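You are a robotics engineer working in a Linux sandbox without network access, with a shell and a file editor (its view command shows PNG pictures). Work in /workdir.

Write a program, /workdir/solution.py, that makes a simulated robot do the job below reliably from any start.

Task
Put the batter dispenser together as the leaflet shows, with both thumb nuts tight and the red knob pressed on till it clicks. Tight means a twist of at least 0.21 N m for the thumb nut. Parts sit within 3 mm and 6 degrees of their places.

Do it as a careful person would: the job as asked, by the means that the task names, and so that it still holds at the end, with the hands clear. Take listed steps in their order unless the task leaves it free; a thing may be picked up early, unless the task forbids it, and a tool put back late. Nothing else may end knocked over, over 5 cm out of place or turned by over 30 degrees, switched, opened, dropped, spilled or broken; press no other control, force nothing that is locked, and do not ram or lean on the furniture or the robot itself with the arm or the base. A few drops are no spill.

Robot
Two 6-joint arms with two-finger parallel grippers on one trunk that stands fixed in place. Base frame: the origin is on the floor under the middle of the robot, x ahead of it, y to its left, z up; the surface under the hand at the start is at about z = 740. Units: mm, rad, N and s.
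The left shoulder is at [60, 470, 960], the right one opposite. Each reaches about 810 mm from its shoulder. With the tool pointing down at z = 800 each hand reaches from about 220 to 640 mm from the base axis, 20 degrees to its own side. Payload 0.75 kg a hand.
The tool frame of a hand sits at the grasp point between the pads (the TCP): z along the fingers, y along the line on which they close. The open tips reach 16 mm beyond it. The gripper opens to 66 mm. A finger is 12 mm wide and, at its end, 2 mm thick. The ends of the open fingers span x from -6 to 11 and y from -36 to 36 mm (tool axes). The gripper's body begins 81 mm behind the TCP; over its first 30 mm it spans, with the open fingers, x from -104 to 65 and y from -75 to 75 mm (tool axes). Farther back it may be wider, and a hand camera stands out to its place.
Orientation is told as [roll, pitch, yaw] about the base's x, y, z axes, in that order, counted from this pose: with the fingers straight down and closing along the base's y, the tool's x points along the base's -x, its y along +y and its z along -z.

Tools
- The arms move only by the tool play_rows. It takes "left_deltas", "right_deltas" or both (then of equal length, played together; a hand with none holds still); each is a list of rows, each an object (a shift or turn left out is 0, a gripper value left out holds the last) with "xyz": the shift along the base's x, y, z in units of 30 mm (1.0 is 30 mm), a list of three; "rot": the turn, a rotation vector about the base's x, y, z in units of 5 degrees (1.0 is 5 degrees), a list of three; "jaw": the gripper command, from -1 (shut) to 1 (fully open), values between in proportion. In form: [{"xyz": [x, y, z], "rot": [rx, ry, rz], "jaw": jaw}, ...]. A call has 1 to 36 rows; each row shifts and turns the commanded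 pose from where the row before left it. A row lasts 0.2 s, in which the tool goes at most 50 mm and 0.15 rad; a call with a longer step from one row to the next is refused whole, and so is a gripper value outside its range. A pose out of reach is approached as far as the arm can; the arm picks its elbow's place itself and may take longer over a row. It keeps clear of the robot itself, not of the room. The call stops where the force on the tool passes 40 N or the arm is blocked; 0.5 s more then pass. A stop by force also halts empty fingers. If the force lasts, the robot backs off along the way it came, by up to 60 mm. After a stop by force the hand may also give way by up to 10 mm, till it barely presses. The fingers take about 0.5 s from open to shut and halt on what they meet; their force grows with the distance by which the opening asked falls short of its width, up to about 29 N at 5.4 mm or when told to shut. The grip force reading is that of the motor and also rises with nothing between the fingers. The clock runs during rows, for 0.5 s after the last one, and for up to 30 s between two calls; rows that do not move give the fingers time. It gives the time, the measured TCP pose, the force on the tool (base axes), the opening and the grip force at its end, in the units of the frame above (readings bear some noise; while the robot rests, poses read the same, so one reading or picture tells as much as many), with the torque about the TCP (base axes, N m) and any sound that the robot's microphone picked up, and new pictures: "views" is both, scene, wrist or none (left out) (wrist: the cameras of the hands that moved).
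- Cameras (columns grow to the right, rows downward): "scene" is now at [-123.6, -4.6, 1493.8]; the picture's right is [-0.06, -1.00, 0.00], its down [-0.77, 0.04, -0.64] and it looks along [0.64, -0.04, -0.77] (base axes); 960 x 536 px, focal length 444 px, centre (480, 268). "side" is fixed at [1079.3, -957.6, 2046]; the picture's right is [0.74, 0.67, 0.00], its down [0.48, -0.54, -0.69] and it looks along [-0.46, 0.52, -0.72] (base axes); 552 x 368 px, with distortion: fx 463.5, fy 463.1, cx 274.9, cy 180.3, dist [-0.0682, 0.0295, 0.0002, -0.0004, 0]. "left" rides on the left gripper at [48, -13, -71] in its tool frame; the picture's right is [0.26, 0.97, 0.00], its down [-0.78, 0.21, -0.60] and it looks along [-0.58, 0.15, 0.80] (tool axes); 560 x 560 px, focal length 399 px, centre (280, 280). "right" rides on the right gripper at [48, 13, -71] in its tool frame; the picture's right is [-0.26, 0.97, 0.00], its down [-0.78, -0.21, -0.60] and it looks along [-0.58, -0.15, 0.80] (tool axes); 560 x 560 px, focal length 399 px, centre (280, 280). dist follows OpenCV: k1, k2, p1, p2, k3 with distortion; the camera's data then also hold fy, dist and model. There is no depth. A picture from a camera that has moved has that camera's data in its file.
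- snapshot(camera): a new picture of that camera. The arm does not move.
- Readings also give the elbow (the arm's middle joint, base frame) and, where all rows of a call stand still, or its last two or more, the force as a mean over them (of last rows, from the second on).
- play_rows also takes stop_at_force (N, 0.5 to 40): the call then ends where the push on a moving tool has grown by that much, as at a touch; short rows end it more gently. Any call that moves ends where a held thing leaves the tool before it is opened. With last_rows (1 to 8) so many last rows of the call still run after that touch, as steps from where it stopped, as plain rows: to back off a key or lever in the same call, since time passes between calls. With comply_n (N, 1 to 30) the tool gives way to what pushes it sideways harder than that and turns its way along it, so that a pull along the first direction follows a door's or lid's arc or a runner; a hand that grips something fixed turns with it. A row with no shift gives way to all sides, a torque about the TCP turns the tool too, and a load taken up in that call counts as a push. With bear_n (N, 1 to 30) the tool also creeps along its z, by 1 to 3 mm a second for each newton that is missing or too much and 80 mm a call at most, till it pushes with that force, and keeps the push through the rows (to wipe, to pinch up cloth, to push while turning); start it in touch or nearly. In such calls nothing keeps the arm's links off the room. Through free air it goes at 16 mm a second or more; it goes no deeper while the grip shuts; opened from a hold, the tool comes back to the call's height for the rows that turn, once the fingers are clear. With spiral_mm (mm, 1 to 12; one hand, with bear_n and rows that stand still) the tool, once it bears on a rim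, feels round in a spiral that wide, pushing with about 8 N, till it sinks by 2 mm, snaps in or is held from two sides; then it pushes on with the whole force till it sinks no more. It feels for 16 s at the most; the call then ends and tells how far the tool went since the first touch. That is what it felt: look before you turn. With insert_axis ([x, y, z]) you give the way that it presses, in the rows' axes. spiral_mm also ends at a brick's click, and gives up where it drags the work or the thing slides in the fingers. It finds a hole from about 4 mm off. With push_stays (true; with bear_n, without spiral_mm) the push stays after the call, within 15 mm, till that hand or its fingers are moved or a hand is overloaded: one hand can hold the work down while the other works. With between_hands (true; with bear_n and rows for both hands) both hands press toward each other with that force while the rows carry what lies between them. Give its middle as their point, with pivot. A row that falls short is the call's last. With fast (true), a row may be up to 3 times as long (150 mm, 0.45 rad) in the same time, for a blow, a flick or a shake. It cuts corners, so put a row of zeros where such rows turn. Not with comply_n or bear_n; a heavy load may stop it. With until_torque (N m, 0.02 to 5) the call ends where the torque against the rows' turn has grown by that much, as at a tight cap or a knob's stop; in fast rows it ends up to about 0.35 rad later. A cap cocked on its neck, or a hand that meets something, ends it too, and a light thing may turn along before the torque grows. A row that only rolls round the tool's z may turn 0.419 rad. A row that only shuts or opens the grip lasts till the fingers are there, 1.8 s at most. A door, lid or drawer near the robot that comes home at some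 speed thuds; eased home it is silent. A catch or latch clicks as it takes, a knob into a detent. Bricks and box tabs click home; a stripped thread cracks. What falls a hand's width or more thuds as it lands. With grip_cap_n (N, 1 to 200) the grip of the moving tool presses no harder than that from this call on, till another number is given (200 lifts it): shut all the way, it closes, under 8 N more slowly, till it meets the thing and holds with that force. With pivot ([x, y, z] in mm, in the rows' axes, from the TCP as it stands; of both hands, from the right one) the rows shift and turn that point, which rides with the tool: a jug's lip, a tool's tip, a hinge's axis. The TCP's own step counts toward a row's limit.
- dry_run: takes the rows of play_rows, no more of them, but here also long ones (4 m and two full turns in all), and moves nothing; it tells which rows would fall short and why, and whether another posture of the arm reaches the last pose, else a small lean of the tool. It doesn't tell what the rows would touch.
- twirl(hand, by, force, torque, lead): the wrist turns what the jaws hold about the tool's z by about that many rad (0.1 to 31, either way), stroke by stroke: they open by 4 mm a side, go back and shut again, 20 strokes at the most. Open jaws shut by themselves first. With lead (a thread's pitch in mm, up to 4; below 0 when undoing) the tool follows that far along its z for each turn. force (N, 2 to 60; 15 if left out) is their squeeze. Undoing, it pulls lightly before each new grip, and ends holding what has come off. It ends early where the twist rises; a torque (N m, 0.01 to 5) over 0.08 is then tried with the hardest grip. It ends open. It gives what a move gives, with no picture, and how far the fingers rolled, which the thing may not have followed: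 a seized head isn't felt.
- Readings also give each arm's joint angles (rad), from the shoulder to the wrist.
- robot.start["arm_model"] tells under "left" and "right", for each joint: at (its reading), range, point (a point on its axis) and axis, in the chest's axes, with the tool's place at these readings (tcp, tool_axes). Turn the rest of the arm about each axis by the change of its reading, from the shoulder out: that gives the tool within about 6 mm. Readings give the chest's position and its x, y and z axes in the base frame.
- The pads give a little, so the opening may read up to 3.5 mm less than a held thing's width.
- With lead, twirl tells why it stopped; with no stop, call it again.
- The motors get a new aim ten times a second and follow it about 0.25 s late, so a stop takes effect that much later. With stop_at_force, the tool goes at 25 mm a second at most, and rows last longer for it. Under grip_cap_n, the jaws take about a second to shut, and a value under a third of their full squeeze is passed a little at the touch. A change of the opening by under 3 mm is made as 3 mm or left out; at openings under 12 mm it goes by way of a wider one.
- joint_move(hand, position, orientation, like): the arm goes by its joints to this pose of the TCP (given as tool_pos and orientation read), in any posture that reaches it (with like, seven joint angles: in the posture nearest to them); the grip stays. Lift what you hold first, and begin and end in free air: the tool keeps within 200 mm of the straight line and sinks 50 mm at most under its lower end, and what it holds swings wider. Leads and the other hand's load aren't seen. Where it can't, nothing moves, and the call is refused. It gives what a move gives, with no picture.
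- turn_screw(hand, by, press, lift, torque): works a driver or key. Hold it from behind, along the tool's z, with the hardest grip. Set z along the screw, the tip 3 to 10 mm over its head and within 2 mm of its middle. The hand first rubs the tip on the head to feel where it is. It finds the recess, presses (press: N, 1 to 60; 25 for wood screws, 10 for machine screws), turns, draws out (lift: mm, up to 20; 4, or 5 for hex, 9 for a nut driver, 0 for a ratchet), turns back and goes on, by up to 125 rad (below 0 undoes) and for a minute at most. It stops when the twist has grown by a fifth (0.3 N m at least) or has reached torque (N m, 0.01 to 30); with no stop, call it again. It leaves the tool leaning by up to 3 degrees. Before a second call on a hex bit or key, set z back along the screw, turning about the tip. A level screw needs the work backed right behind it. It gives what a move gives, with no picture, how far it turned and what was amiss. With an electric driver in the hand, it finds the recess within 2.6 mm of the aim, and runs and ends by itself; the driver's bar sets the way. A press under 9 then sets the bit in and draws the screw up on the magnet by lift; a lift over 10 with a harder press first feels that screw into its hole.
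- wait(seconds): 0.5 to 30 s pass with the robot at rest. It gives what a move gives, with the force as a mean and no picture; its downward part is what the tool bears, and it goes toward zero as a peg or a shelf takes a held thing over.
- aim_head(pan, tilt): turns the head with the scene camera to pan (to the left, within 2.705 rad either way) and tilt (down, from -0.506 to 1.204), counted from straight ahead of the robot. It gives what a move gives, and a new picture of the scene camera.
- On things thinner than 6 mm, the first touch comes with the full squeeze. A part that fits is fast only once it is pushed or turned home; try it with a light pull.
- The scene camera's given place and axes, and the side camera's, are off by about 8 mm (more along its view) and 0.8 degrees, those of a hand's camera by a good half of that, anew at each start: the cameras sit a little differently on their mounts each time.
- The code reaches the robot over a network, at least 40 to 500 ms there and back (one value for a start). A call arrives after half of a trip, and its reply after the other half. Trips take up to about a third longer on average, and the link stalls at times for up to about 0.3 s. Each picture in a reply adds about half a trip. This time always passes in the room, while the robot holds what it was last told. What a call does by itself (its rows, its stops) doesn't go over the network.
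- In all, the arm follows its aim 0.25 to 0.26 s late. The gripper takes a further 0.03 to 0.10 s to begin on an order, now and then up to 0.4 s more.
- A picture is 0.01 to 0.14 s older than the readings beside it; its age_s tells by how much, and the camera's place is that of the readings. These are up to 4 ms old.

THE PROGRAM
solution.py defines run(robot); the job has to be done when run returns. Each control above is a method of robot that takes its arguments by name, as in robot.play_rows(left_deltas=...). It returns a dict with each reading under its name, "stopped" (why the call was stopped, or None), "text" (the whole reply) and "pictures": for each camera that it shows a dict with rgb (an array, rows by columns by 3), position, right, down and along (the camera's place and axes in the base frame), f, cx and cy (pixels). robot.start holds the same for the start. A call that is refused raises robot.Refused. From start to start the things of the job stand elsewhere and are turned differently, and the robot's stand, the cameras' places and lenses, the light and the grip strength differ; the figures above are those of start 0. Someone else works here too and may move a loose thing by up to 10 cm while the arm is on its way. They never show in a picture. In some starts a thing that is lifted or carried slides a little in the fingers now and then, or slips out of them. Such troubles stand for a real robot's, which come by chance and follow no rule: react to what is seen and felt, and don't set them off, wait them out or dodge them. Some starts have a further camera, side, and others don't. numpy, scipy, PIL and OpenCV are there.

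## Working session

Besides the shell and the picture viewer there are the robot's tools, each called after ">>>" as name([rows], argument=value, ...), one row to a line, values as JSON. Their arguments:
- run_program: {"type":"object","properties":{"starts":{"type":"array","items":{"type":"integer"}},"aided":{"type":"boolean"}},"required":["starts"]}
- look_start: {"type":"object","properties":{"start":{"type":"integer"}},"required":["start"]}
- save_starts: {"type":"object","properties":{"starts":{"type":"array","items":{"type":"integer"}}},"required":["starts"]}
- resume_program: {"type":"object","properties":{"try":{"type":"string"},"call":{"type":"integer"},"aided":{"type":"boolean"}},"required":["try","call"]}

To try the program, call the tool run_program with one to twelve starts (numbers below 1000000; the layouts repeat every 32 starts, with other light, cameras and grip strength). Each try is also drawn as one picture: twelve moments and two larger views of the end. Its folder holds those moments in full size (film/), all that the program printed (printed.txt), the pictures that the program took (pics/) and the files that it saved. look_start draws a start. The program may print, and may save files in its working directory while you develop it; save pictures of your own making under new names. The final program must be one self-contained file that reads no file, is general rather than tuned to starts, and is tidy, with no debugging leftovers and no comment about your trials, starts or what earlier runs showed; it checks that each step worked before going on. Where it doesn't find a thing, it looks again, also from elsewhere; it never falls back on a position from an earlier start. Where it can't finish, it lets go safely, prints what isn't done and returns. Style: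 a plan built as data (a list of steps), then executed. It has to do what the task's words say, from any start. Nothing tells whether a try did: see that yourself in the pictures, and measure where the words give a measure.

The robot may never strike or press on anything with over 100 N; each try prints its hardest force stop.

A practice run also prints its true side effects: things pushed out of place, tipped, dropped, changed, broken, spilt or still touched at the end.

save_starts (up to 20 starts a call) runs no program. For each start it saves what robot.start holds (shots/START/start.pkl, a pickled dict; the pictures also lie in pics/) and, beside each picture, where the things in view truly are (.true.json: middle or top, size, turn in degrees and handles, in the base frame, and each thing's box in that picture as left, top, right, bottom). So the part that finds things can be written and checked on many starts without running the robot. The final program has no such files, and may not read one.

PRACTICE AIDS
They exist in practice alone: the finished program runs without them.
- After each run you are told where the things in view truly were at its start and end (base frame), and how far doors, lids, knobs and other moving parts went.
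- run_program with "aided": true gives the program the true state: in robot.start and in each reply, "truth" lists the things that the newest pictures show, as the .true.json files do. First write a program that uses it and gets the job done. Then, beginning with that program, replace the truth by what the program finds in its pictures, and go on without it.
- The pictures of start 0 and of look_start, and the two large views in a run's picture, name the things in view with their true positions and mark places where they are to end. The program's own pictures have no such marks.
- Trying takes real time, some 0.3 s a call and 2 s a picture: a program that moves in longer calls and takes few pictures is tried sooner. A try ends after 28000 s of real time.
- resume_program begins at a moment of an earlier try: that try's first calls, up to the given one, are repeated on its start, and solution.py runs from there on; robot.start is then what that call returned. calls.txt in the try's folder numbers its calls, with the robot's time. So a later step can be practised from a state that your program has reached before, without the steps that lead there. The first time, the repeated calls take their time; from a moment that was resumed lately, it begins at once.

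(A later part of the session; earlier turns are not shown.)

```bash
cd /workdir && cat src/50_room.py src/55_kinds.py src/60_cell.py
```

```text
# ---------------------------------------------------------------- keeping clear of things

LEVERS = np.array([550, 550, 400, 250, 250, 120])
GUARD = 14  # the robot itself keeps its arms about this far apart
ROAMING = np.array([[-1.9, -0.7, 0.55, -1.6, 0.4, -2.7], [1.9, 1.1, 2.35, 1.6, 2.0, 2.7]])
RETREATS = [(40, 0), (20, 50), (90, 0), (60, 60), (150, 0), (0, 110), (120, 100)]


def hand_balls(opening):
    """The hand as balls (x, y, z, radius) in the tool's frame."""
    finger = [(1, 1, 14.5, 1.5), (6.5, 1, 14.5, 1.5), (0.5, 2, 9, 2.5), (8, 2, 9, 2.5), (0, 3, 2, 3.5), (9.5, 3, 2, 3.5)]
    for z, radius in [(-7, 5.5), (-18, 8), (-31, 11), (-46, 14), (-65, 17)]:
        finger += [(x, radius * 0.95, z, radius) for x in (0.06 * z, 10 - 0.13 * z)]
    finger = np.array(finger, float) + [0, opening / 2, 0, 0]
    rail = grid([-18, 18], np.linspace(-58, 58, 5), [-98], [24])
    back = grid([-52, -82], [-8, 8], [-112], [28])
    camera = grid([48], [-13, 13], [-82], [22])
    wrist = [(-50, 0, -135, 32), (0, -25, -135, 38), (0, 25, -135, 38), (0, 0, -170, 42), (0, 0, -200, 42)]
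    return np.vstack([finger, finger * [1, -1, 1, 1], rail, back, camera, wrist])


def arm_balls(arm, q, opening, held=None):
    """Centres and radii of the balls that fill an arm, and the thing in its hand, at joint readings q."""
    tool, elbow, wrist, _ = arm.links.chain(q + np.radians(arm.error[:6]))
    balls = hand_balls(opening)
    if held is not None:
        balls = np.vstack([balls, np.insert(carry(held[1], held[0].corners), 3, 2, 1)])
    share = np.linspace(0, 0.85, 7)[:, None]
    fore = elbow[..., None, :] * (1 - share) + wrist[..., None, :] * share
    centres = np.concatenate([carry(tool, balls[:, :3]), fore], -2)
    return carry(arm.root, centres), np.r_[balls[:, 3], [40] * 7]


class Clutter:
    """Everything that an arm must not touch."""

    def __init__(self, points, other_arm):
        self.tree, self.other_arm = cKDTree(points), other_arm

    def gaps(self, arm, q, opening, held=None):
        """The arm's least gaps (mm, up to 30) to the things and to the other arm, for each row of joint readings."""
        if len(q) > 200:
            return np.concatenate([self.gaps(arm, part, opening, held) for part in np.array_split(q, len(q) // 100)])
        centres, radii = arm_balls(arm, q, opening, held)
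        near = np.full((2,) + centres.shape[:-1], np.inf)
        near[0] = np.minimum(self.tree.query(centres, distance_upper_bound=75)[0], centres[..., 2] - TABLE)
        if self.other_arm is not None:
            others, sizes = self.other_arm
            close = cKDTree(others).query(centres, distance_upper_bound=135)[0] < 135
            near[1, close] = (norm(centres[close][:, None] - others, axis=2) - sizes - GUARD * (sizes > 20)).min(1)
        return np.minimum(np.moveaxis((near - radii).min(-1), 0, -1), 30)

    def clearance(self, arm, q, opening, held=None):
        return self.gaps(arm, q, opening, held).min(-1)

    def route(self, arm, goal, opening, held, rng):
        """Joint waypoints that take the arm to `goal`, well clear of everything; None if there are none.

        A tree of free moves is grown from either end until the two meet.
        """
        roots = np.array([arm.q, goal])
        ends, at_ends = arm.place(roots), self.gaps(arm, roots, opening, held)
        anchors = np.vstack([roots, arm.joints(arm.rest)])

        def reach(a, b, widening):
            """How far the arm is free from a toward b."""
            q = np.linspace(a, b, int(norm((b - a) * LEVERS) / 10) + 3)
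            away = norm(arm.place(q)[:, None, :3, 3] - ends[:, :3, 3], axis=2)
            needed = np.minimum(16, (at_ends - 1.5 + widening * away[..., None]).min(1))
            tight = (self.gaps(arm, q, opening, held) < needed).any(1)
            return q[max(tight.argmax() - 2, 0)] if tight.any() else b

        def grow(tree, toward, widening):
            chain = min(tree, key=lambda chain: norm((chain[-1] - toward) * LEVERS) + 30 * len(chain))
            end = reach(chain[-1], toward, widening)
            if end is toward or norm((end - chain[-1]) * LEVERS) > 15:
                tree.append(chain + [end])
                return tree[-1]
            return None

        trees = [[[root]] for root in roots]
        aims = [(0, goal)] + [(k, arm.joints(raised(ends[k], up) @ frame([0, 0, -back]))) for up, back in RETREATS for k in (0, 1)]
        for attempt in range(500):
            widening = 0.25 if attempt < 80 else 0.08 if attempt < 200 else 0
            if attempt < len(aims):
                k, aim = aims[attempt]
            else:
                k, aim = attempt % 2, rng.dirichlet([0.5, 0.5, 0.4]) @ anchors + rng.normal([0, -0.2, 0.1, 0, 0, 0], 0.25)
                aim = np.clip(aim, *ROAMING)
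            one = arm.links.room(aim) > -0.04 and grow(trees[k], aim, widening)
            two = one and grow(trees[1 - k], one[-1], widening)
            if two and two[-1] is one[-1]:
                way = (one + two[-2::-1])[::1 - 2 * k]
                kept = [0]
                while kept[-1] < len(way) - 1:
                    kept.append(next(j for j in range(len(way) - 1, kept[-1], -1)
                                     if j == kept[-1] + 1 or reach(way[kept[-1]], way[j], widening) is way[j]))
                return [way[i] for i in kept[1:]]
        return None

# ---------------------------------------------------------------- the parts, and how they are held

PAD = np.array([4.0, 0.0, 8.0])
ROUND = np.arange(0, 360, 15)
LEANS = np.r_[np.arange(-40, 81, 10), np.arange(90, 301, 15)]


def holds(points, headings=ROUND, leans=LEANS, short=0.0):
    """Tool poses, in a part's frame, whose pads' middle is at one of its points, or `short` of it."""
    points = [(0, 0, point) if np.isscalar(point) else point for point in points]
    return np.array([frame(point, pointing(heading, lean)) @ frame(-PAD - short * UP)
                     for point in points for heading in headings for lean in leans])


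def rests(shape, ways):
    """Poses of a shape that lies on a level top, its middle over the origin.

    Each way is a roll about its x axis, and the step and the span of its headings.
    """
    turns = np.array([spin(heading) @ turn([roll, 0, 0]) for roll, step, span in ways for heading in range(0, span, step)])
    places = -turns @ shape.middle
    places[:, 2] = -(turns[:, 2] @ shape.skin.T).min(1)
    return frame(places, turns)


class Kind:
    """A sort of part: its shape, how it may be held, and the turns that leave it looking the same.

    `grips` are the good ones, those with the very fingertips, and those across its corners. It mostly lies
    in the `usual` ways (see rests), after a fall also in the `fallen` ones, and is set down in the `stable` ones.
    Between the pads it may sit askew by about `rock` degrees about the tool's x and z.
    """

    def __init__(self, shape, width, grips, usual, fallen, stable, turns=ROUND, flips=False, force=200, spare=14, rock=(1, 1)):
        self.shape, self.width, self.force, self.rock, self.opening = shape, width, force, rock, min(66, width + spare)
        self.usual, self.fallen = rests(shape, usual), rests(shape, usual + fallen)
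        self.stable = [rests(shape, [way]) for way in stable]
        self.turns = frame(R=spin(np.array(turns, float)))
        if flips:
            self.turns = np.vstack([self.turns, self.turns @ frame(2 * shape.middle, about(0, np.pi))])
        every, balls = np.vstack(grips), hand_balls(self.opening)
        free = (cKDTree(shape.skin).query(carry(every, balls[:, :3]))[0] - balls[:, 3]).min(1) > 1.5
        self.grips, self.costs = every[free], np.repeat([0, 1.5, 4][:len(grips)], [len(some) for some in grips])[free]


RIM = np.vstack([holds([spin(a) @ [54.2, 0, 96]], [a - 90, a + 90], LEANS[:13])
                 for a in np.outer([1, -1], np.arange(36, 145, 18)).flat])
ALONG_BAR = holds([(x, 0, 9) for x in (-40, -20, 0, 20, 40)], [0, 180])
ASKEW = np.vstack([frame(4 * UP, turn([roll, 0, 0])) @ raised(ALONG_BAR, -4) for roll in (-16, 16)])
UPRIGHT, UPENDED, LEANING, ON_SIDE, LAID = (0, 1, 1), (180, 1, 1), (22, 45, 360), (90, 15, 360), (90, 45, 360)
KINDS = {
    "base": Kind(BASE, 22, [holds([(SPAN, 0, 28)], [0], [0])], [(0, 4, 180)], [], [], [0, 180]),
    "funnel": Kind(FUNNEL, 3, [RIM], [(0, 8, 180)], [(180, 8, 180), (57, 10, 360)], [(0, 45, 180), (180, 45, 180)],
                   [0, 180], spare=22, rock=(2.6, 2.6)),
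    "bar": Kind(BAR, 26, [ALONG_BAR, raised(ALONG_BAR, 3), ASKEW], [(0, 4, 180), (28, 4, 360)], [(90, 4, 180)],
                [(0, 30, 180)], [0, 180], flips=True, spare=11, rock=(3.5, 1)),
    "post": Kind(POST, 12, [holds([75, 95, 115], ROUND[::6]), holds([75, 95], ROUND[::6], short=6)],
                 [(0, 30, 90)], [(90, 5, 360)], [(0, 45, 90), LAID], ROUND[::6], rock=(0.6, 0.6)),
    "rod": Kind(ROD, 8, [holds([108, 122])], [UPRIGHT], [(87, 6, 360)], [(87, 45, 360)]),
    "cup": Kind(CUP, 52, [holds([16])], [UPRIGHT, (12, 45, 360)], [UPENDED, ON_SIDE], [UPRIGHT, LAID], force=14),
    "knob": Kind(KNOB, 30, [holds([12]), holds([12], short=4)],
                 [UPRIGHT, LEANING, UPENDED, ON_SIDE], [(150, 45, 360)], [UPRIGHT, LAID]),
    "ring": Kind(RING, 27, [holds([12]), holds([10], short=4)],
                 [UPRIGHT, LEANING, (90, 15, 180)], [], [UPRIGHT, LAID], flips=True),
    "nut": Kind(NUT, 27, [holds([12]), holds([12], short=4)],
                [UPRIGHT, (36, 30, 360), UPENDED, ON_SIDE], [(158, 45, 360)], [UPRIGHT, LAID]),
    "spring": Kind(SPRING, 15, [holds([20]), holds([17], short=5)],
                   [UPRIGHT, (90, 15, 180)], [(72, 20, 360)], [UPRIGHT, LAID], flips=True, force=14),
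}
KIT = [["base"], ["funnel", "bar"], ["post", "post", "rod", "cup"], ["knob", "ring", "nut", "nut"], ["spring"]]


def loose_guess(shape, pose, shift, tilt, rise):
    """A guess for a thing lying about: good to `shift` mm, `rise` mm in height, and turns that move its ends by `tilt` mm."""
    offsets = (shape.corners - shape.middle) @ pose[:3, :3].T
    levers = np.sqrt((offsets ** 2).sum(1, keepdims=True) - offsets ** 2).max(0)
    return Guess(shape, pose, np.r_[shift, shift, rise, np.degrees(tilt / np.maximum(levers, 18))])


class Thing:
    """One part, and where it is: at `pose` in the room, at `pose` in the hand of `arm`, or not known.

    It was taken with `grip`, or found lying in `views`, or is mounted on its `host`.
    """

    def __init__(self, name):
        self.name, self.kind, self.shape = name, KINDS[name], KINDS[name].shape
        self.pose = self.arm = self.grip = self.host = self.last_seen = None
        self.views, self.score, self.in_view = [], 0, False

    @property
    def world(self):
        return self.pose if self.arm is None else self.arm.tool @ self.pose

    @property
    def centre(self):
        return carry(self.world, self.kind.shape.middle)

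    def guess(self, scale=1.0):
        """A guess at its pose that allows for `scale` times the usual straying."""
        if self.arm is not None:
            return self.held_guess(scale)
        if self.name == "base":
            return Guess(self.shape, self.pose, [scale, scale, 0.7, 0.15, 0.15, 0.4 * scale], (0, 0, 0))
        if self.name == "rod" and self.host:
            return Guess(self.shape, self.pose, [scale, scale, 0.8, scale, scale, 0.1], (0, 0, 12))
        return loose_guess(self.shape, self.pose, 2 * scale, scale, 1.5 if self.views or self.host else 1.5 * scale)

    def held_guess(self, scale):
        """It can slide and swivel between the pads, but these keep it centred and square."""
        (roll, twist), gripped = np.multiply(self.kind.rock, scale ** 0.5), self.pose @ self.grip
        spread = [scale, 0.7 * twist, scale, roll, 1.2 + 1.2 * scale, twist]
        guess = Guess(self.shape, self.pose, spread, carry(inverse(self.pose), PAD), self.arm)
        squaring = np.degrees(np.cross(gripped[:3, 1], [0, 1, 0]))
        guess.first = guess.nudged(self.pose, np.r_[0, -carry(gripped, PAD)[1], 0, squaring])
        return guess

    def lose(self):
        self.last_seen, self.pose, self.arm, self.host, self.views = self.centre, None, None, None, []

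# ---------------------------------------------------------------- the two arms at the workplace

def note(*words):
    pass


class Cell:
    """The arms, the things and the moves that are planned among them."""

    def __init__(self, robot):
        self.bench = Bench(robot)
        self.arms, self.things, self.rng = self.bench.arms, [], np.random.default_rng(0)
        self.fixtures, self.backdrop, self.doubted = unseen_points(), [], False

    def held(self, arm):
        return next((thing for thing in self.things if thing.arm is arm), None)

    def load(self, arm):
        thing = self.held(arm)
        return thing and (thing.shape, thing.pose)

    def put(self, thing, pose):
        """Gives a thing a new pose; what is mounted on it goes along."""
        for rider in self.things:
            if rider.host is thing:
                self.put(rider, pose @ inverse(thing.pose) @ rider.pose)
        thing.pose = pose

    def scenery(self, without=()):
        """Shapes and poses of the things whose places are known."""
        return [(t.shape, t.world) for t in self.things if t.pose is not None and t not in without]

    def screens(self, *without):
        """What may stand between a camera and the things left out."""
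        return self.scenery(without) + self.backdrop

    def clutter(self, arm=None, without=(), more=()):
        """What is in an arm's way; with no arm named, the other one counts as parked."""
        platform = grid(np.arange(0, 190, 12), np.arange(-420, 420, 12), [835])
        shapes = self.scenery([*without, *(thing for thing in self.things if thing.arm)]) + list(more)
        points = [self.fixtures, carry(self.arms[0].stand, platform)] + [carry(pose, s.skin) for s, pose in shapes]
        balls = arm and arm_balls(arm.other, arm.other.q, arm.other.opening, self.load(arm.other))
        return Clutter(np.vstack(points), balls)

    def travel(self, arm, T, opening=None, alone=False):
        """Takes the tool to T by a free way; unless it is to move `alone`, the other arm makes room if it has to."""
        goal = arm.joints(T)
        for attempt in range(3 if arm.links.room(goal) > -0.04 else 0):
            if attempt and not alone:
                self.park(arm.other)
            way = self.clutter(arm).route(arm, goal, max(arm.opening, opening or 0), self.load(arm), self.rng)
            if way is None and alone:
                break
            if way and all(arm.follow([stop], opening=opening) for stop in way):
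                return
            note("STOPPED", arm.name, way is None, self.bench.reply["stopped"])
            if way and self.bench.reply["stopped"]:
                raise Trouble(f"the {arm.name} arm was stopped on its way")
        raise Trouble(f"the {arm.name} arm has no free way")

    def park(self, arm):
        """Takes an arm to its resting place, if it can get there."""
        if norm(gap(arm.tool, arm.rest)[:3]) > 30:
            with suppress(Trouble):
                self.travel(arm, arm.rest, alone=True)

    def make_way(self, arm, T):
        """Parks the other arm if the straight way to T passes close by it."""
        if self.clutter(arm).gaps(arm, arm.line(arm.tool, T), arm.opening + 12)[:, 1].min() < 10:
            self.park(arm.other)

    def strain(self, arm, poses, opening, clutter, rise, back=45):
        """How awkward each tool pose is to work at; infinite where it cannot be done.

        The tool must also be free `rise` above the pose and `back` behind it.
        """
        flat, which = np.unique(poses.reshape(-1, 16).round(3) + 0, axis=0, return_inverse=True)
        T = flat.reshape(-1, 4, 4)
        stages = [T, raised(T, rise / 2), raised(T, rise), T @ frame([0, 0, -back / 2]), T @ frame([0, 0, -back])]
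        q = arm.joints(np.stack(stages, 1))
        room, cost = arm.links.room(q).min(1), np.full(len(T), np.inf)
        ok = (room > 0.02) & (T[:, 2, 2] < 0.2)
        if ok.any():
            clear = clutter.clearance(arm, q[ok], opening).min(1)
            lean = np.degrees(np.arccos(np.clip(-T[ok, 2, 2], -1, 1)))
            backward = np.degrees(np.arcsin(np.clip(T[ok, 2, 0], 0, 1)))
            cost[ok] = (np.where(clear > -1, 6 / np.maximum(clear, 1) + 3 * np.maximum(1 - clear, 0), np.inf)
                        + (lean / 45) ** 2 + backward / 30 + 8 * np.maximum(0.25 - room[ok], 0)
                        + 0.1 * q[ok, 0, 5] ** 2 + 0.3 * q[ok, 0, 3] ** 2)
        return cost[which].reshape(poses.shape[:-2])

    def vantages(self, arm, points, apart=(), nearest=130):
        """The best tool poses for seeing the points, from another side than the eyes `apart`."""
        view, centre, other = arm.first_view, points.mean(0), arm.other
        heading, lean, far = grid(ROUND, [-20, 0, 15, 30, 45, 60, 75], nearest * 1.28 ** np.arange(5)).T
        aim = view.rays([280, 170]) @ view.tools[arm][:3, :3]
        R = pointing(heading, lean)
        T = frame(centre - far[:, None] * (R @ aim) - R @ view.mount[:3, 3], R)
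        T = T[arm.links.room(arm.joints(T)) > 0.06]
        T = T[self.clutter(arm).clearance(arm, arm.joints(T), 66) > 24] if len(T) else T
        T = np.vstack([T, [arm.tool]]) if arm.opening > 60 else T
        if len(T) == 0:
            return []
        eyes = carry(T, view.mount[:3, 3])
        near = points + 14 * unit(eyes[:, None] - points)
        covered = hidden(near.reshape(-1, 3), np.repeat(eyes, len(points), 0), self.scenery(),
                         arm_balls(other, other.q, other.opening)).reshape(len(T), -1)
        seen = view.shows(view.project(carry(view.tools[arm] @ inverse(T), points)), 50) & ~covered
        ways = unit(eyes - centre)
        cost = (norm(eyes - centre, axis=1) / 150 + 4 * (1 - seen.mean(1)) + 3 * (ways[:, 2] - 0.7) ** 2
                + 0.2 * norm(arm.joints(T) - arm.q, axis=1))
        for eye in apart:
            alike = ways @ unit(eye - centre)
            cost += 1.5 * alike ** 2 + 2 * (alike > 0.95)
        return [T[i] for i in np.argsort(cost)[:3] if seen[i].any()]

    def watch(self, arm, points, apart=(), nearest=130):
        """Points an empty hand's camera at the points; gives its view in a list, empty if there is none."""
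        for T in self.vantages(arm, np.atleast_2d(points), apart, nearest):
            with suppress(Trouble):
                if norm(gap(T, arm.tool)) > 7 or arm.opening < 60:
                    self.travel(arm, T, 66, alone=True)
                return [arm.look()]
        return []

    def withdraw(self, arm):
        """Draws the hand straight away from whatever it is close to."""
        clutter, T, choices = self.clutter(arm), arm.tool, []
        for up, back in grid([0, 20, 45], [0, 25, 45, 70])[1:]:
            end = raised(T, up) @ frame([0, 0, -back])
            path = arm.line(T, end)
            if arm.links.room(path).min() > -0.04:
                clear = clutter.clearance(arm, path, arm.opening, self.load(arm))
                choices.append((3 * min(clear.min(), 4) + min(clear[-1], 18) - 0.05 * (up + back), len(choices), end))
        if choices:
            arm.slide(max(choices)[2], 12)
```

```bash
cd /workdir && cat src/65_eyes.py src/70_skills.py
```

```text
# ---------------------------------------------------------------- finding things

# Poses of the left tool (x, y, z, heading, lean, roll), mirrored for the right, that between
# them show the whole table and work every joint through its range.
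SURVEY = [(300, 300, 965, -10, 0, 0), (240, 300, 965, -75, -30, 0), (240, 360, 965, 60, -15, 60), (300, 120, 965, 105, -30, 0),
          (240, 120, 965, 0, 40, 0), (240, 0, 965, 30, 40, 0), (300, 60, 965, -20, 10, 0), (300, 0, 965, -75, -10, 0),
          (400, 140, 965, -50, 15, 0), (540, 240, 965, -90, -15, 0), (480, 120, 965, 60, -15, 0), (540, 240, 1000, 60, -15, 0),
          (540, 360, 965, -120, 40, 0), (540, 420, 965, -120, -15, 30), (300, 360, 965, -60, 40, 0)]
AREAS = grid([310, 510], [-270, -90, 90, 270], [TABLE])


class Eyes(Cell):
    """Finds out where things are."""

    def tour(self):
        """Views of the whole table from well above it, with each hand in turn."""
        views = []
        for arm in self.arms:
            self.park(arm.other)
            side = np.sign(arm.links.shoulder[1])
            for x, y, z, heading, lean, roll in SURVEY:
                T = frame([x, side * y, z], pointing(side * heading, lean) @ spin(side * roll))
                with suppress(Trouble):
                    self.travel(arm, T, 66, alone=True)
                    views.append(arm.look())
        return views

    def survey(self, views):
        """Calibrates the arms by the views, and finds the workplace, whose frame is used from then on."""
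        doubt = calibrate(views, self.arms)
        pose = sweep(WORKPLACE, np.eye(4), grid(np.arange(-100, 160, 6), np.arange(-200, 220, 6), [0]), views)
        workplace = fit(Guess(WORKPLACE, pose, [5, 5, 3, 0.5, 0.5, 1]), views)
        note("workplace", workplace.pose[:3, 3], workplace.score, doubt.reshape(2, -1)[:, 6:9].max())
        if workplace.score < 0.5:
            raise Trouble("the workplace is not to be seen")
        for arm in self.arms:
            arm.stand = inverse(workplace.pose) @ arm.stand
        for view in views:
            view.locate()
        leaflet = sweep(LEAFLET, LEAFLET_POSE, grid([0], np.arange(-140, 120, 2), [0]), views)
        self.fixtures, self.backdrop = fixture_points(leaflet[1, 3] - 214), [(LEAFLET, leaflet)]
        note("leaflet", leaflet[1, 3])

    def table_spots(self, fallen):
        """Where a loose thing's middle may be: on the table, a board or the rack, and after a fall on the base."""
        spots = grid(np.arange(228, 670, 4), np.arange(-376, 344, 4))
        spots = spots[(spots[:, 0] < 590) | (spots[:, 1] < self.backdrop[0][1][1, 3] - 210)]
        rack = spots[(abs(spots - RACK[:2]) < [34, 44]).all(1)]
        spots = np.vstack([np.c_[spots, ground(spots)], np.insert(rack, 2, RACK[2], 1)])
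        for base in (thing for thing in self.things if thing.name == "base" and thing.pose is not None):
            on_base = (abs(carry(inverse(base.pose), spots)[:, :2]) < [94, 54]).all(1)
            spots[on_base, 2] = TABLE + 14
            spots = spots[~on_base | fallen]
        for shape, pose in self.scenery():
            spots = spots[cKDTree(carry(pose, shape.skin)).query(spots + 11 * UP, distance_upper_bound=9)[0] > 9]
        return spots

    def overlaps(self, guess):
        """Whether a guess is where a known thing is."""
        points = carry(guess.pose, guess.shape.corners)
        return any((cKDTree(carry(pose, shape.skin)).query(points)[0] < 4.5).mean() > 0.4 for shape, pose in self.scenery())

    def candidates(self, kind, views, spots, fallen):
        """Fitted guesses, each with its views, at the few spots where a kind of part seems to lie."""
        shape, rests, others = kind.shape, kind.fallen if fallen else kind.usual, self.screens()
        spots = spots[(spots[:, :2] % (8 if shape.radius > 90 else 4) == 0).all(1)]
        if len(spots) == 0 or not views:
            return
        scores, ways = scan(shape, rests, spots, views, others, 2 + shape.radius / 50), rests[:, 2, 2].round(2)
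        for way in np.unique(ways):
            best = scores[ways == way].max(0)
            for _ in range(6):
                spot = best.argmax()
                if best[spot] < max(0.35, 0.68 * scores.max()):
                    break
                best[norm(spots - spots[spot], axis=1) < 20] = 0
                rest = rests[ways == way][scores[ways == way, spot].argmax()]
                guess = loose_guess(shape, frame(spots[spot]) @ rest, 2.5, 3.5, 1.8)
                near = best_views(views, guess, others, 5)
                yield fit(guess, near, others), near
                note("   maybe", [n for n in KINDS if KINDS[n] is kind][0], scores[ways == way, spot].max(), guess.score, guess.seen, show(guess.pose @ guess.pivot))

    def find(self, things, views, spots, fallen=False):
        """Seeks the things at the spots, and gives a pose to each that the views show."""
        found = [pair for kind in dict.fromkeys(t.kind for t in things) for pair in self.candidates(kind, views, spots, fallen)]
        for guess, near in sorted(found, key=lambda pair: -pair[0].score - 0.03 * pair[0].pose[2, 2]):
            thing = next((thing for thing in things if thing.pose is None and thing.kind.shape is guess.shape), None)
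            if thing and guess.score > 0.5 and not self.overlaps(guess) and (thing.name != "spring" or ribbed(guess, near)):
                thing.pose, thing.views, thing.score = guess.pose, near, guess.score
                note("found", thing.name, guess.score, show(guess.pose @ guess.pivot))

    def look_round(self, centre, nearest):
        """Views of a place from three sides, by whichever hands are empty."""
        views = []
        for arm in sorted(self.arms, key=lambda arm: norm(arm.rest[:3, 3] - centre)):
            if not self.held(arm) and len(views) < 3:
                self.park(arm.other)
                for _ in range(3 - len(views)):
                    views += self.watch(arm, centre, [view.eye for view in views], nearest)
        return views

    def seek(self, thing, centre, radius, nearest):
        """Looks at a place anew; tells whether the thing lies within `radius` of it."""
        views, thing.pose = self.look_round(centre, nearest), None
        spots = self.table_spots(True)
        self.find([thing], views, spots[norm((spots - centre)[:, :2], axis=1) < radius], True)
        note("sought", thing.name, centre, len(views), thing.pose is not None)
        return thing.pose is not None

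    def inspect(self, thing):
        """Tells whether a thing is also to be seen from close by where it seems to be."""
        thing.last_seen = thing.centre
        return self.seek(thing, thing.centre, 20, 120 + 1.2 * thing.kind.shape.radius)

    def locate(self, thing):
        """Seeks a lost thing, first where it was last seen and then ever farther from there."""
        if thing.pose is None:
            start = [] if thing.last_seen is None else [np.r_[thing.last_seen[:2], TABLE]]
            areas = start + sorted(AREAS, key=lambda area: sum(norm(area - place) for place in start))
            if not any(self.seek(thing, area, 150, 240) and self.inspect(thing) for area in areas):
                raise Trouble(f"the {thing.name} is nowhere to be seen")

    def take_stock(self):
        """Finds the workplace and every part on it."""
        self.things, views = [], self.tour()
        self.survey(views)
        for names in KIT:
            self.things += [Thing(name) for name in names]
            self.find(self.things[-len(names):], views, self.table_spots(False))
        for thing in self.things:
            if thing.pose is not None and thing.score < 0.72 and thing.shape.radius < 40:
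                self.inspect(thing)
        for thing in self.things:
            self.locate(thing)

    def refit(self, thing, views, scales=(1, 4, 10), good=0.35, enough=0.85):
        """Fits a thing to the views, searching ever wider while the fit is not good `enough`; tells whether it was seen."""
        best = None
        for scale in scales:
            guess = fit(thing.guess(scale), views, self.screens(thing))
            if best is None or guess.merit > best.merit + 0.05 * best.seen + 3:
                best, chosen = guess, scale
            if best.score > enough - 0.05 * scale:
                break
        if best.score > good:
            self.put(thing, best.pose)
        note("refit", thing.name, chosen, best.moved, best.doubt, best.score, best.seen)
        thing.in_view = best.seen > 40
        return best.score > good

    def confirm(self, thing, view):
        """Makes sure from a new view that a loose thing is still where it was, and betters its pose."""
        before = thing.pose
        if not self.refit(thing, [view], (1, 3), 0.45):
            thing.lose()
            raise Trouble(f"the {thing.name} is no longer where it was")
        alone, thing.pose = thing.guess(), before
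        both = fit(thing.guess(), thing.views[-3:] + [view], self.screens(thing))
        agrees = judge(both, [view], self.screens(thing)) > judge(alone, [view], self.screens(thing)) - 0.15
        thing.pose, thing.views = (both.pose, thing.views + [view]) if agrees else (alone.pose, [view])


# ---------------------------------------------------------------- picking up and moving parts

class Hands(Eyes):
    """Gets a part into a hand, in a grip in which it can be put in its place."""

    def carry_costs(self, thing, arm, start, ends, rise, clutter):
        """The strain of taking the thing from `start` to each of the `ends` (rows) in each grip (columns)."""
        kind, costs = thing.kind, np.full((len(ends), len(thing.kind.grips)), np.inf)
        take = self.strain(arm, start @ kind.grips, kind.opening, clutter, 30) + kind.costs
        usable = np.isfinite(take)
        if usable.any():
            put = self.strain(arm, ends[:, None] @ kind.grips[usable], kind.opening - 4, clutter, rise)
            costs[:, usable] = take[usable] + put
        return costs

    def best_carry(self, thing, start, end, rise, clutter):
        """The strain, arm and grip of the easiest direct carry."""
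        choices = []
        for arm in self.arms:
            costs = self.carry_costs(thing, arm, start, end @ thing.kind.turns, rise, clutter).min(0)
            choices.append((costs.min(), arm, thing.kind.grips[costs.argmin()]))
        return min(choices, key=lambda choice: choice[0])

    def free_spots(self, thing, rest, clutter):
        """Poses in which the thing could be left in this way of resting, the handiest first."""
        spots = grid(np.arange(262, 570, 22), np.arange(-300, 260, 22))
        spots, points = np.c_[spots, ground(spots)], carry(rest, thing.shape.corners)
        foot = points[points[:, 2] < 10, None] + 7 * spin(ROUND[::3])[:, :, 0]
        level = np.ptp(ground(spots[:, None] + foot.reshape(-1, 3)), axis=1) == 0
        tall = cKDTree(clutter.tree.data[clutter.tree.data[:, 2] > TABLE + 8.5, :2])
        room = tall.query((spots[:, None] + points)[..., :2])[0].min(1)
        far = sum(norm(spots - arm.root[:3, 3] - arm.links.shoulder, axis=1) ** 2 for arm in self.arms) ** 0.5
        chosen = [RACK] if thing.name == "bar" and abs(rest[1, 0]) > 0.99 else []
        for i in np.argsort(far - 4 * np.minimum(room, 40)):
            if level[i] and room[i] > 14 and all(norm(spots[i] - np.array(other)) > 50 for other in chosen):
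                chosen.append(spots[i])
        return frame(np.reshape(chosen, (-1, 3))) @ rest

    def relay(self, thing, end, rise, later=(), limit=np.inf):
        """Moves the thing to where its carry to `end` strains less than `limit`; tells whether there is such a place.

        The shapes `later` are those that will be in the way by then.
        """
        now, then = self.clutter(without=[thing]), self.clutter(without=[thing], more=later)
        for rests in thing.kind.stable:
            best, spots = (np.inf,), zip_longest(*(self.free_spots(thing, rest, then) for rest in rests))
            for count, spot in enumerate(spot for row in spots for spot in row if spot is not None):
                if count >= 40 or count >= 5 and best[0] < 4 + count / 2:
                    break
                cost, arm, grip = self.best_carry(thing, thing.pose, spot, 30, now)
                onward = self.best_carry(thing, spot, end, rise, then)[0] if cost < best[0] else np.inf
                if onward < limit and cost + onward < best[0]:
                    best = (cost + onward, arm, grip, spot)
            if best[0] < np.inf:
                note("relay", thing.name, best[0], best[1].name, show(best[3]), count)
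                self.pick(thing, *best[1:3])
                self.put_aside(thing, best[3:])
                return True
        return False

    def pick(self, thing, arm, grip):
        self.park(arm.other)
        self.travel(arm, thing.pose @ grip @ frame([0, 0, -45]), thing.kind.opening)
        self.confirm(thing, arm.look())
        T = thing.pose @ grip
        for back, within in [(20, 1.5), (0, 1.2)]:
            if not arm.slide(T @ frame([0, 0, -back]), 8):
                raise Trouble(f"the hand met something near the {thing.name}")
            arm.settle(T @ frame([0, 0, -back]), within, 2)
        before = arm.tool
        width = arm.grip(0, thing.kind.force)
        note("gripped", thing.name, width, gap(before, T))
        if abs(width - thing.kind.width + 0.5) > 3:
            arm.grip(thing.kind.opening)
            self.withdraw(arm)
            thing.lose()
            raise Trouble(f"the fingers missed the {thing.name}")
        rises, others = np.arange(20, 130, 5), self.clutter(without=[thing]).tree
        free = others.query(carry(thing.pose, thing.shape.corners) + rises[:, None, None] * UP)[0].min(1) > 6
        lifted = thing.centre[2] + rises[free.argmax()] + 10
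        thing.pose, thing.arm, thing.grip, thing.views = inverse(before) @ thing.pose, arm, grip, []
        thing.pose = thing.guess().first
        for _ in range(3):
            arm.slide(raised(arm.tool, lifted - thing.centre[2]), 6)
            self.feel(thing)
            self.refit(thing, [arm.look()], (1.7, 4, 10), enough=0.55)
            if thing.centre[2] > lifted - 5:
                break

    def feel(self, thing):
        """Makes sure that the thing is still between the fingers."""
        if thing.arm.opening < max(thing.kind.width - 6, 1.5):
            thing.lose()
            raise Trouble(f"the {thing.name} slipped from the fingers")

    def best_end(self, thing, end, rise):
        """Of the poses that look like `end`, the one that the held thing is most easily brought to, if any."""
        ends, clutter = end @ thing.kind.turns, self.clutter()
        costs = self.strain(thing.arm, ends @ inverse(thing.pose), thing.kind.opening - 4, clutter, rise, 25)
        return ends[costs.argmin()] if costs.min() < np.inf else None

    def put_aside(self, thing, wish=()):
        """Sets the held thing down on the table: as it is wished, or else on any free spot."""
        arm, clutter = thing.arm, self.clutter()
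        spots = chain(wish, (spot for rest in np.vstack(thing.kind.stable) for spot in self.free_spots(thing, rest, clutter)[:12]))
        end = next((end for spot in spots if (end := self.best_end(thing, spot, 20)) is not None), None)
        if end is None:
            raise Trouble(f"there is no room to set the {thing.name} down")
        self.travel(arm, raised(end, 25) @ inverse(thing.pose))
        self.feel(thing)
        self.refit(thing, [arm.look()], (1.7, 4, 10), enough=0.55)
        T = end @ inverse(thing.pose)
        arm.slide(raised(T, 6), 8)
        arm.settle(raised(T, 6), 1, 2)
        arm.slide(raised(T, -2), 1.5, pressing=True)
        self.let_go(thing)
        self.inspect(thing)
        self.locate(thing)

    def let_go(self, thing):
        arm = thing.arm
        thing.pose, thing.arm = thing.world, None
        arm.grip(thing.kind.opening - 4)
        self.withdraw(arm)

    def fetch(self, thing, end, rise):
        """Gets the thing in hand, by way of the table where need be; gives the pose to bring it to."""
        for _ in range(4):
            if thing.arm is None:
                self.locate(thing)
                cost, arm, grip = self.best_carry(thing, thing.pose, end, rise, self.clutter(without=[thing]))
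                note("carry", thing.name, arm.name, cost, grip[:3, 3], np.degrees(np.arccos(-grip[2, 2])))
                if cost > 12 and self.relay(thing, end, rise, limit=cost / 2):
                    continue
                if cost == np.inf:
                    raise Trouble(f"the {thing.name} cannot be reached")
                self.pick(thing, arm, grip)
            chosen = self.best_end(thing, end, rise - 8)
            if chosen is not None:
                return chosen
            self.put_aside(thing)
        raise Trouble(f"no grip on the {thing.name} will do")
```

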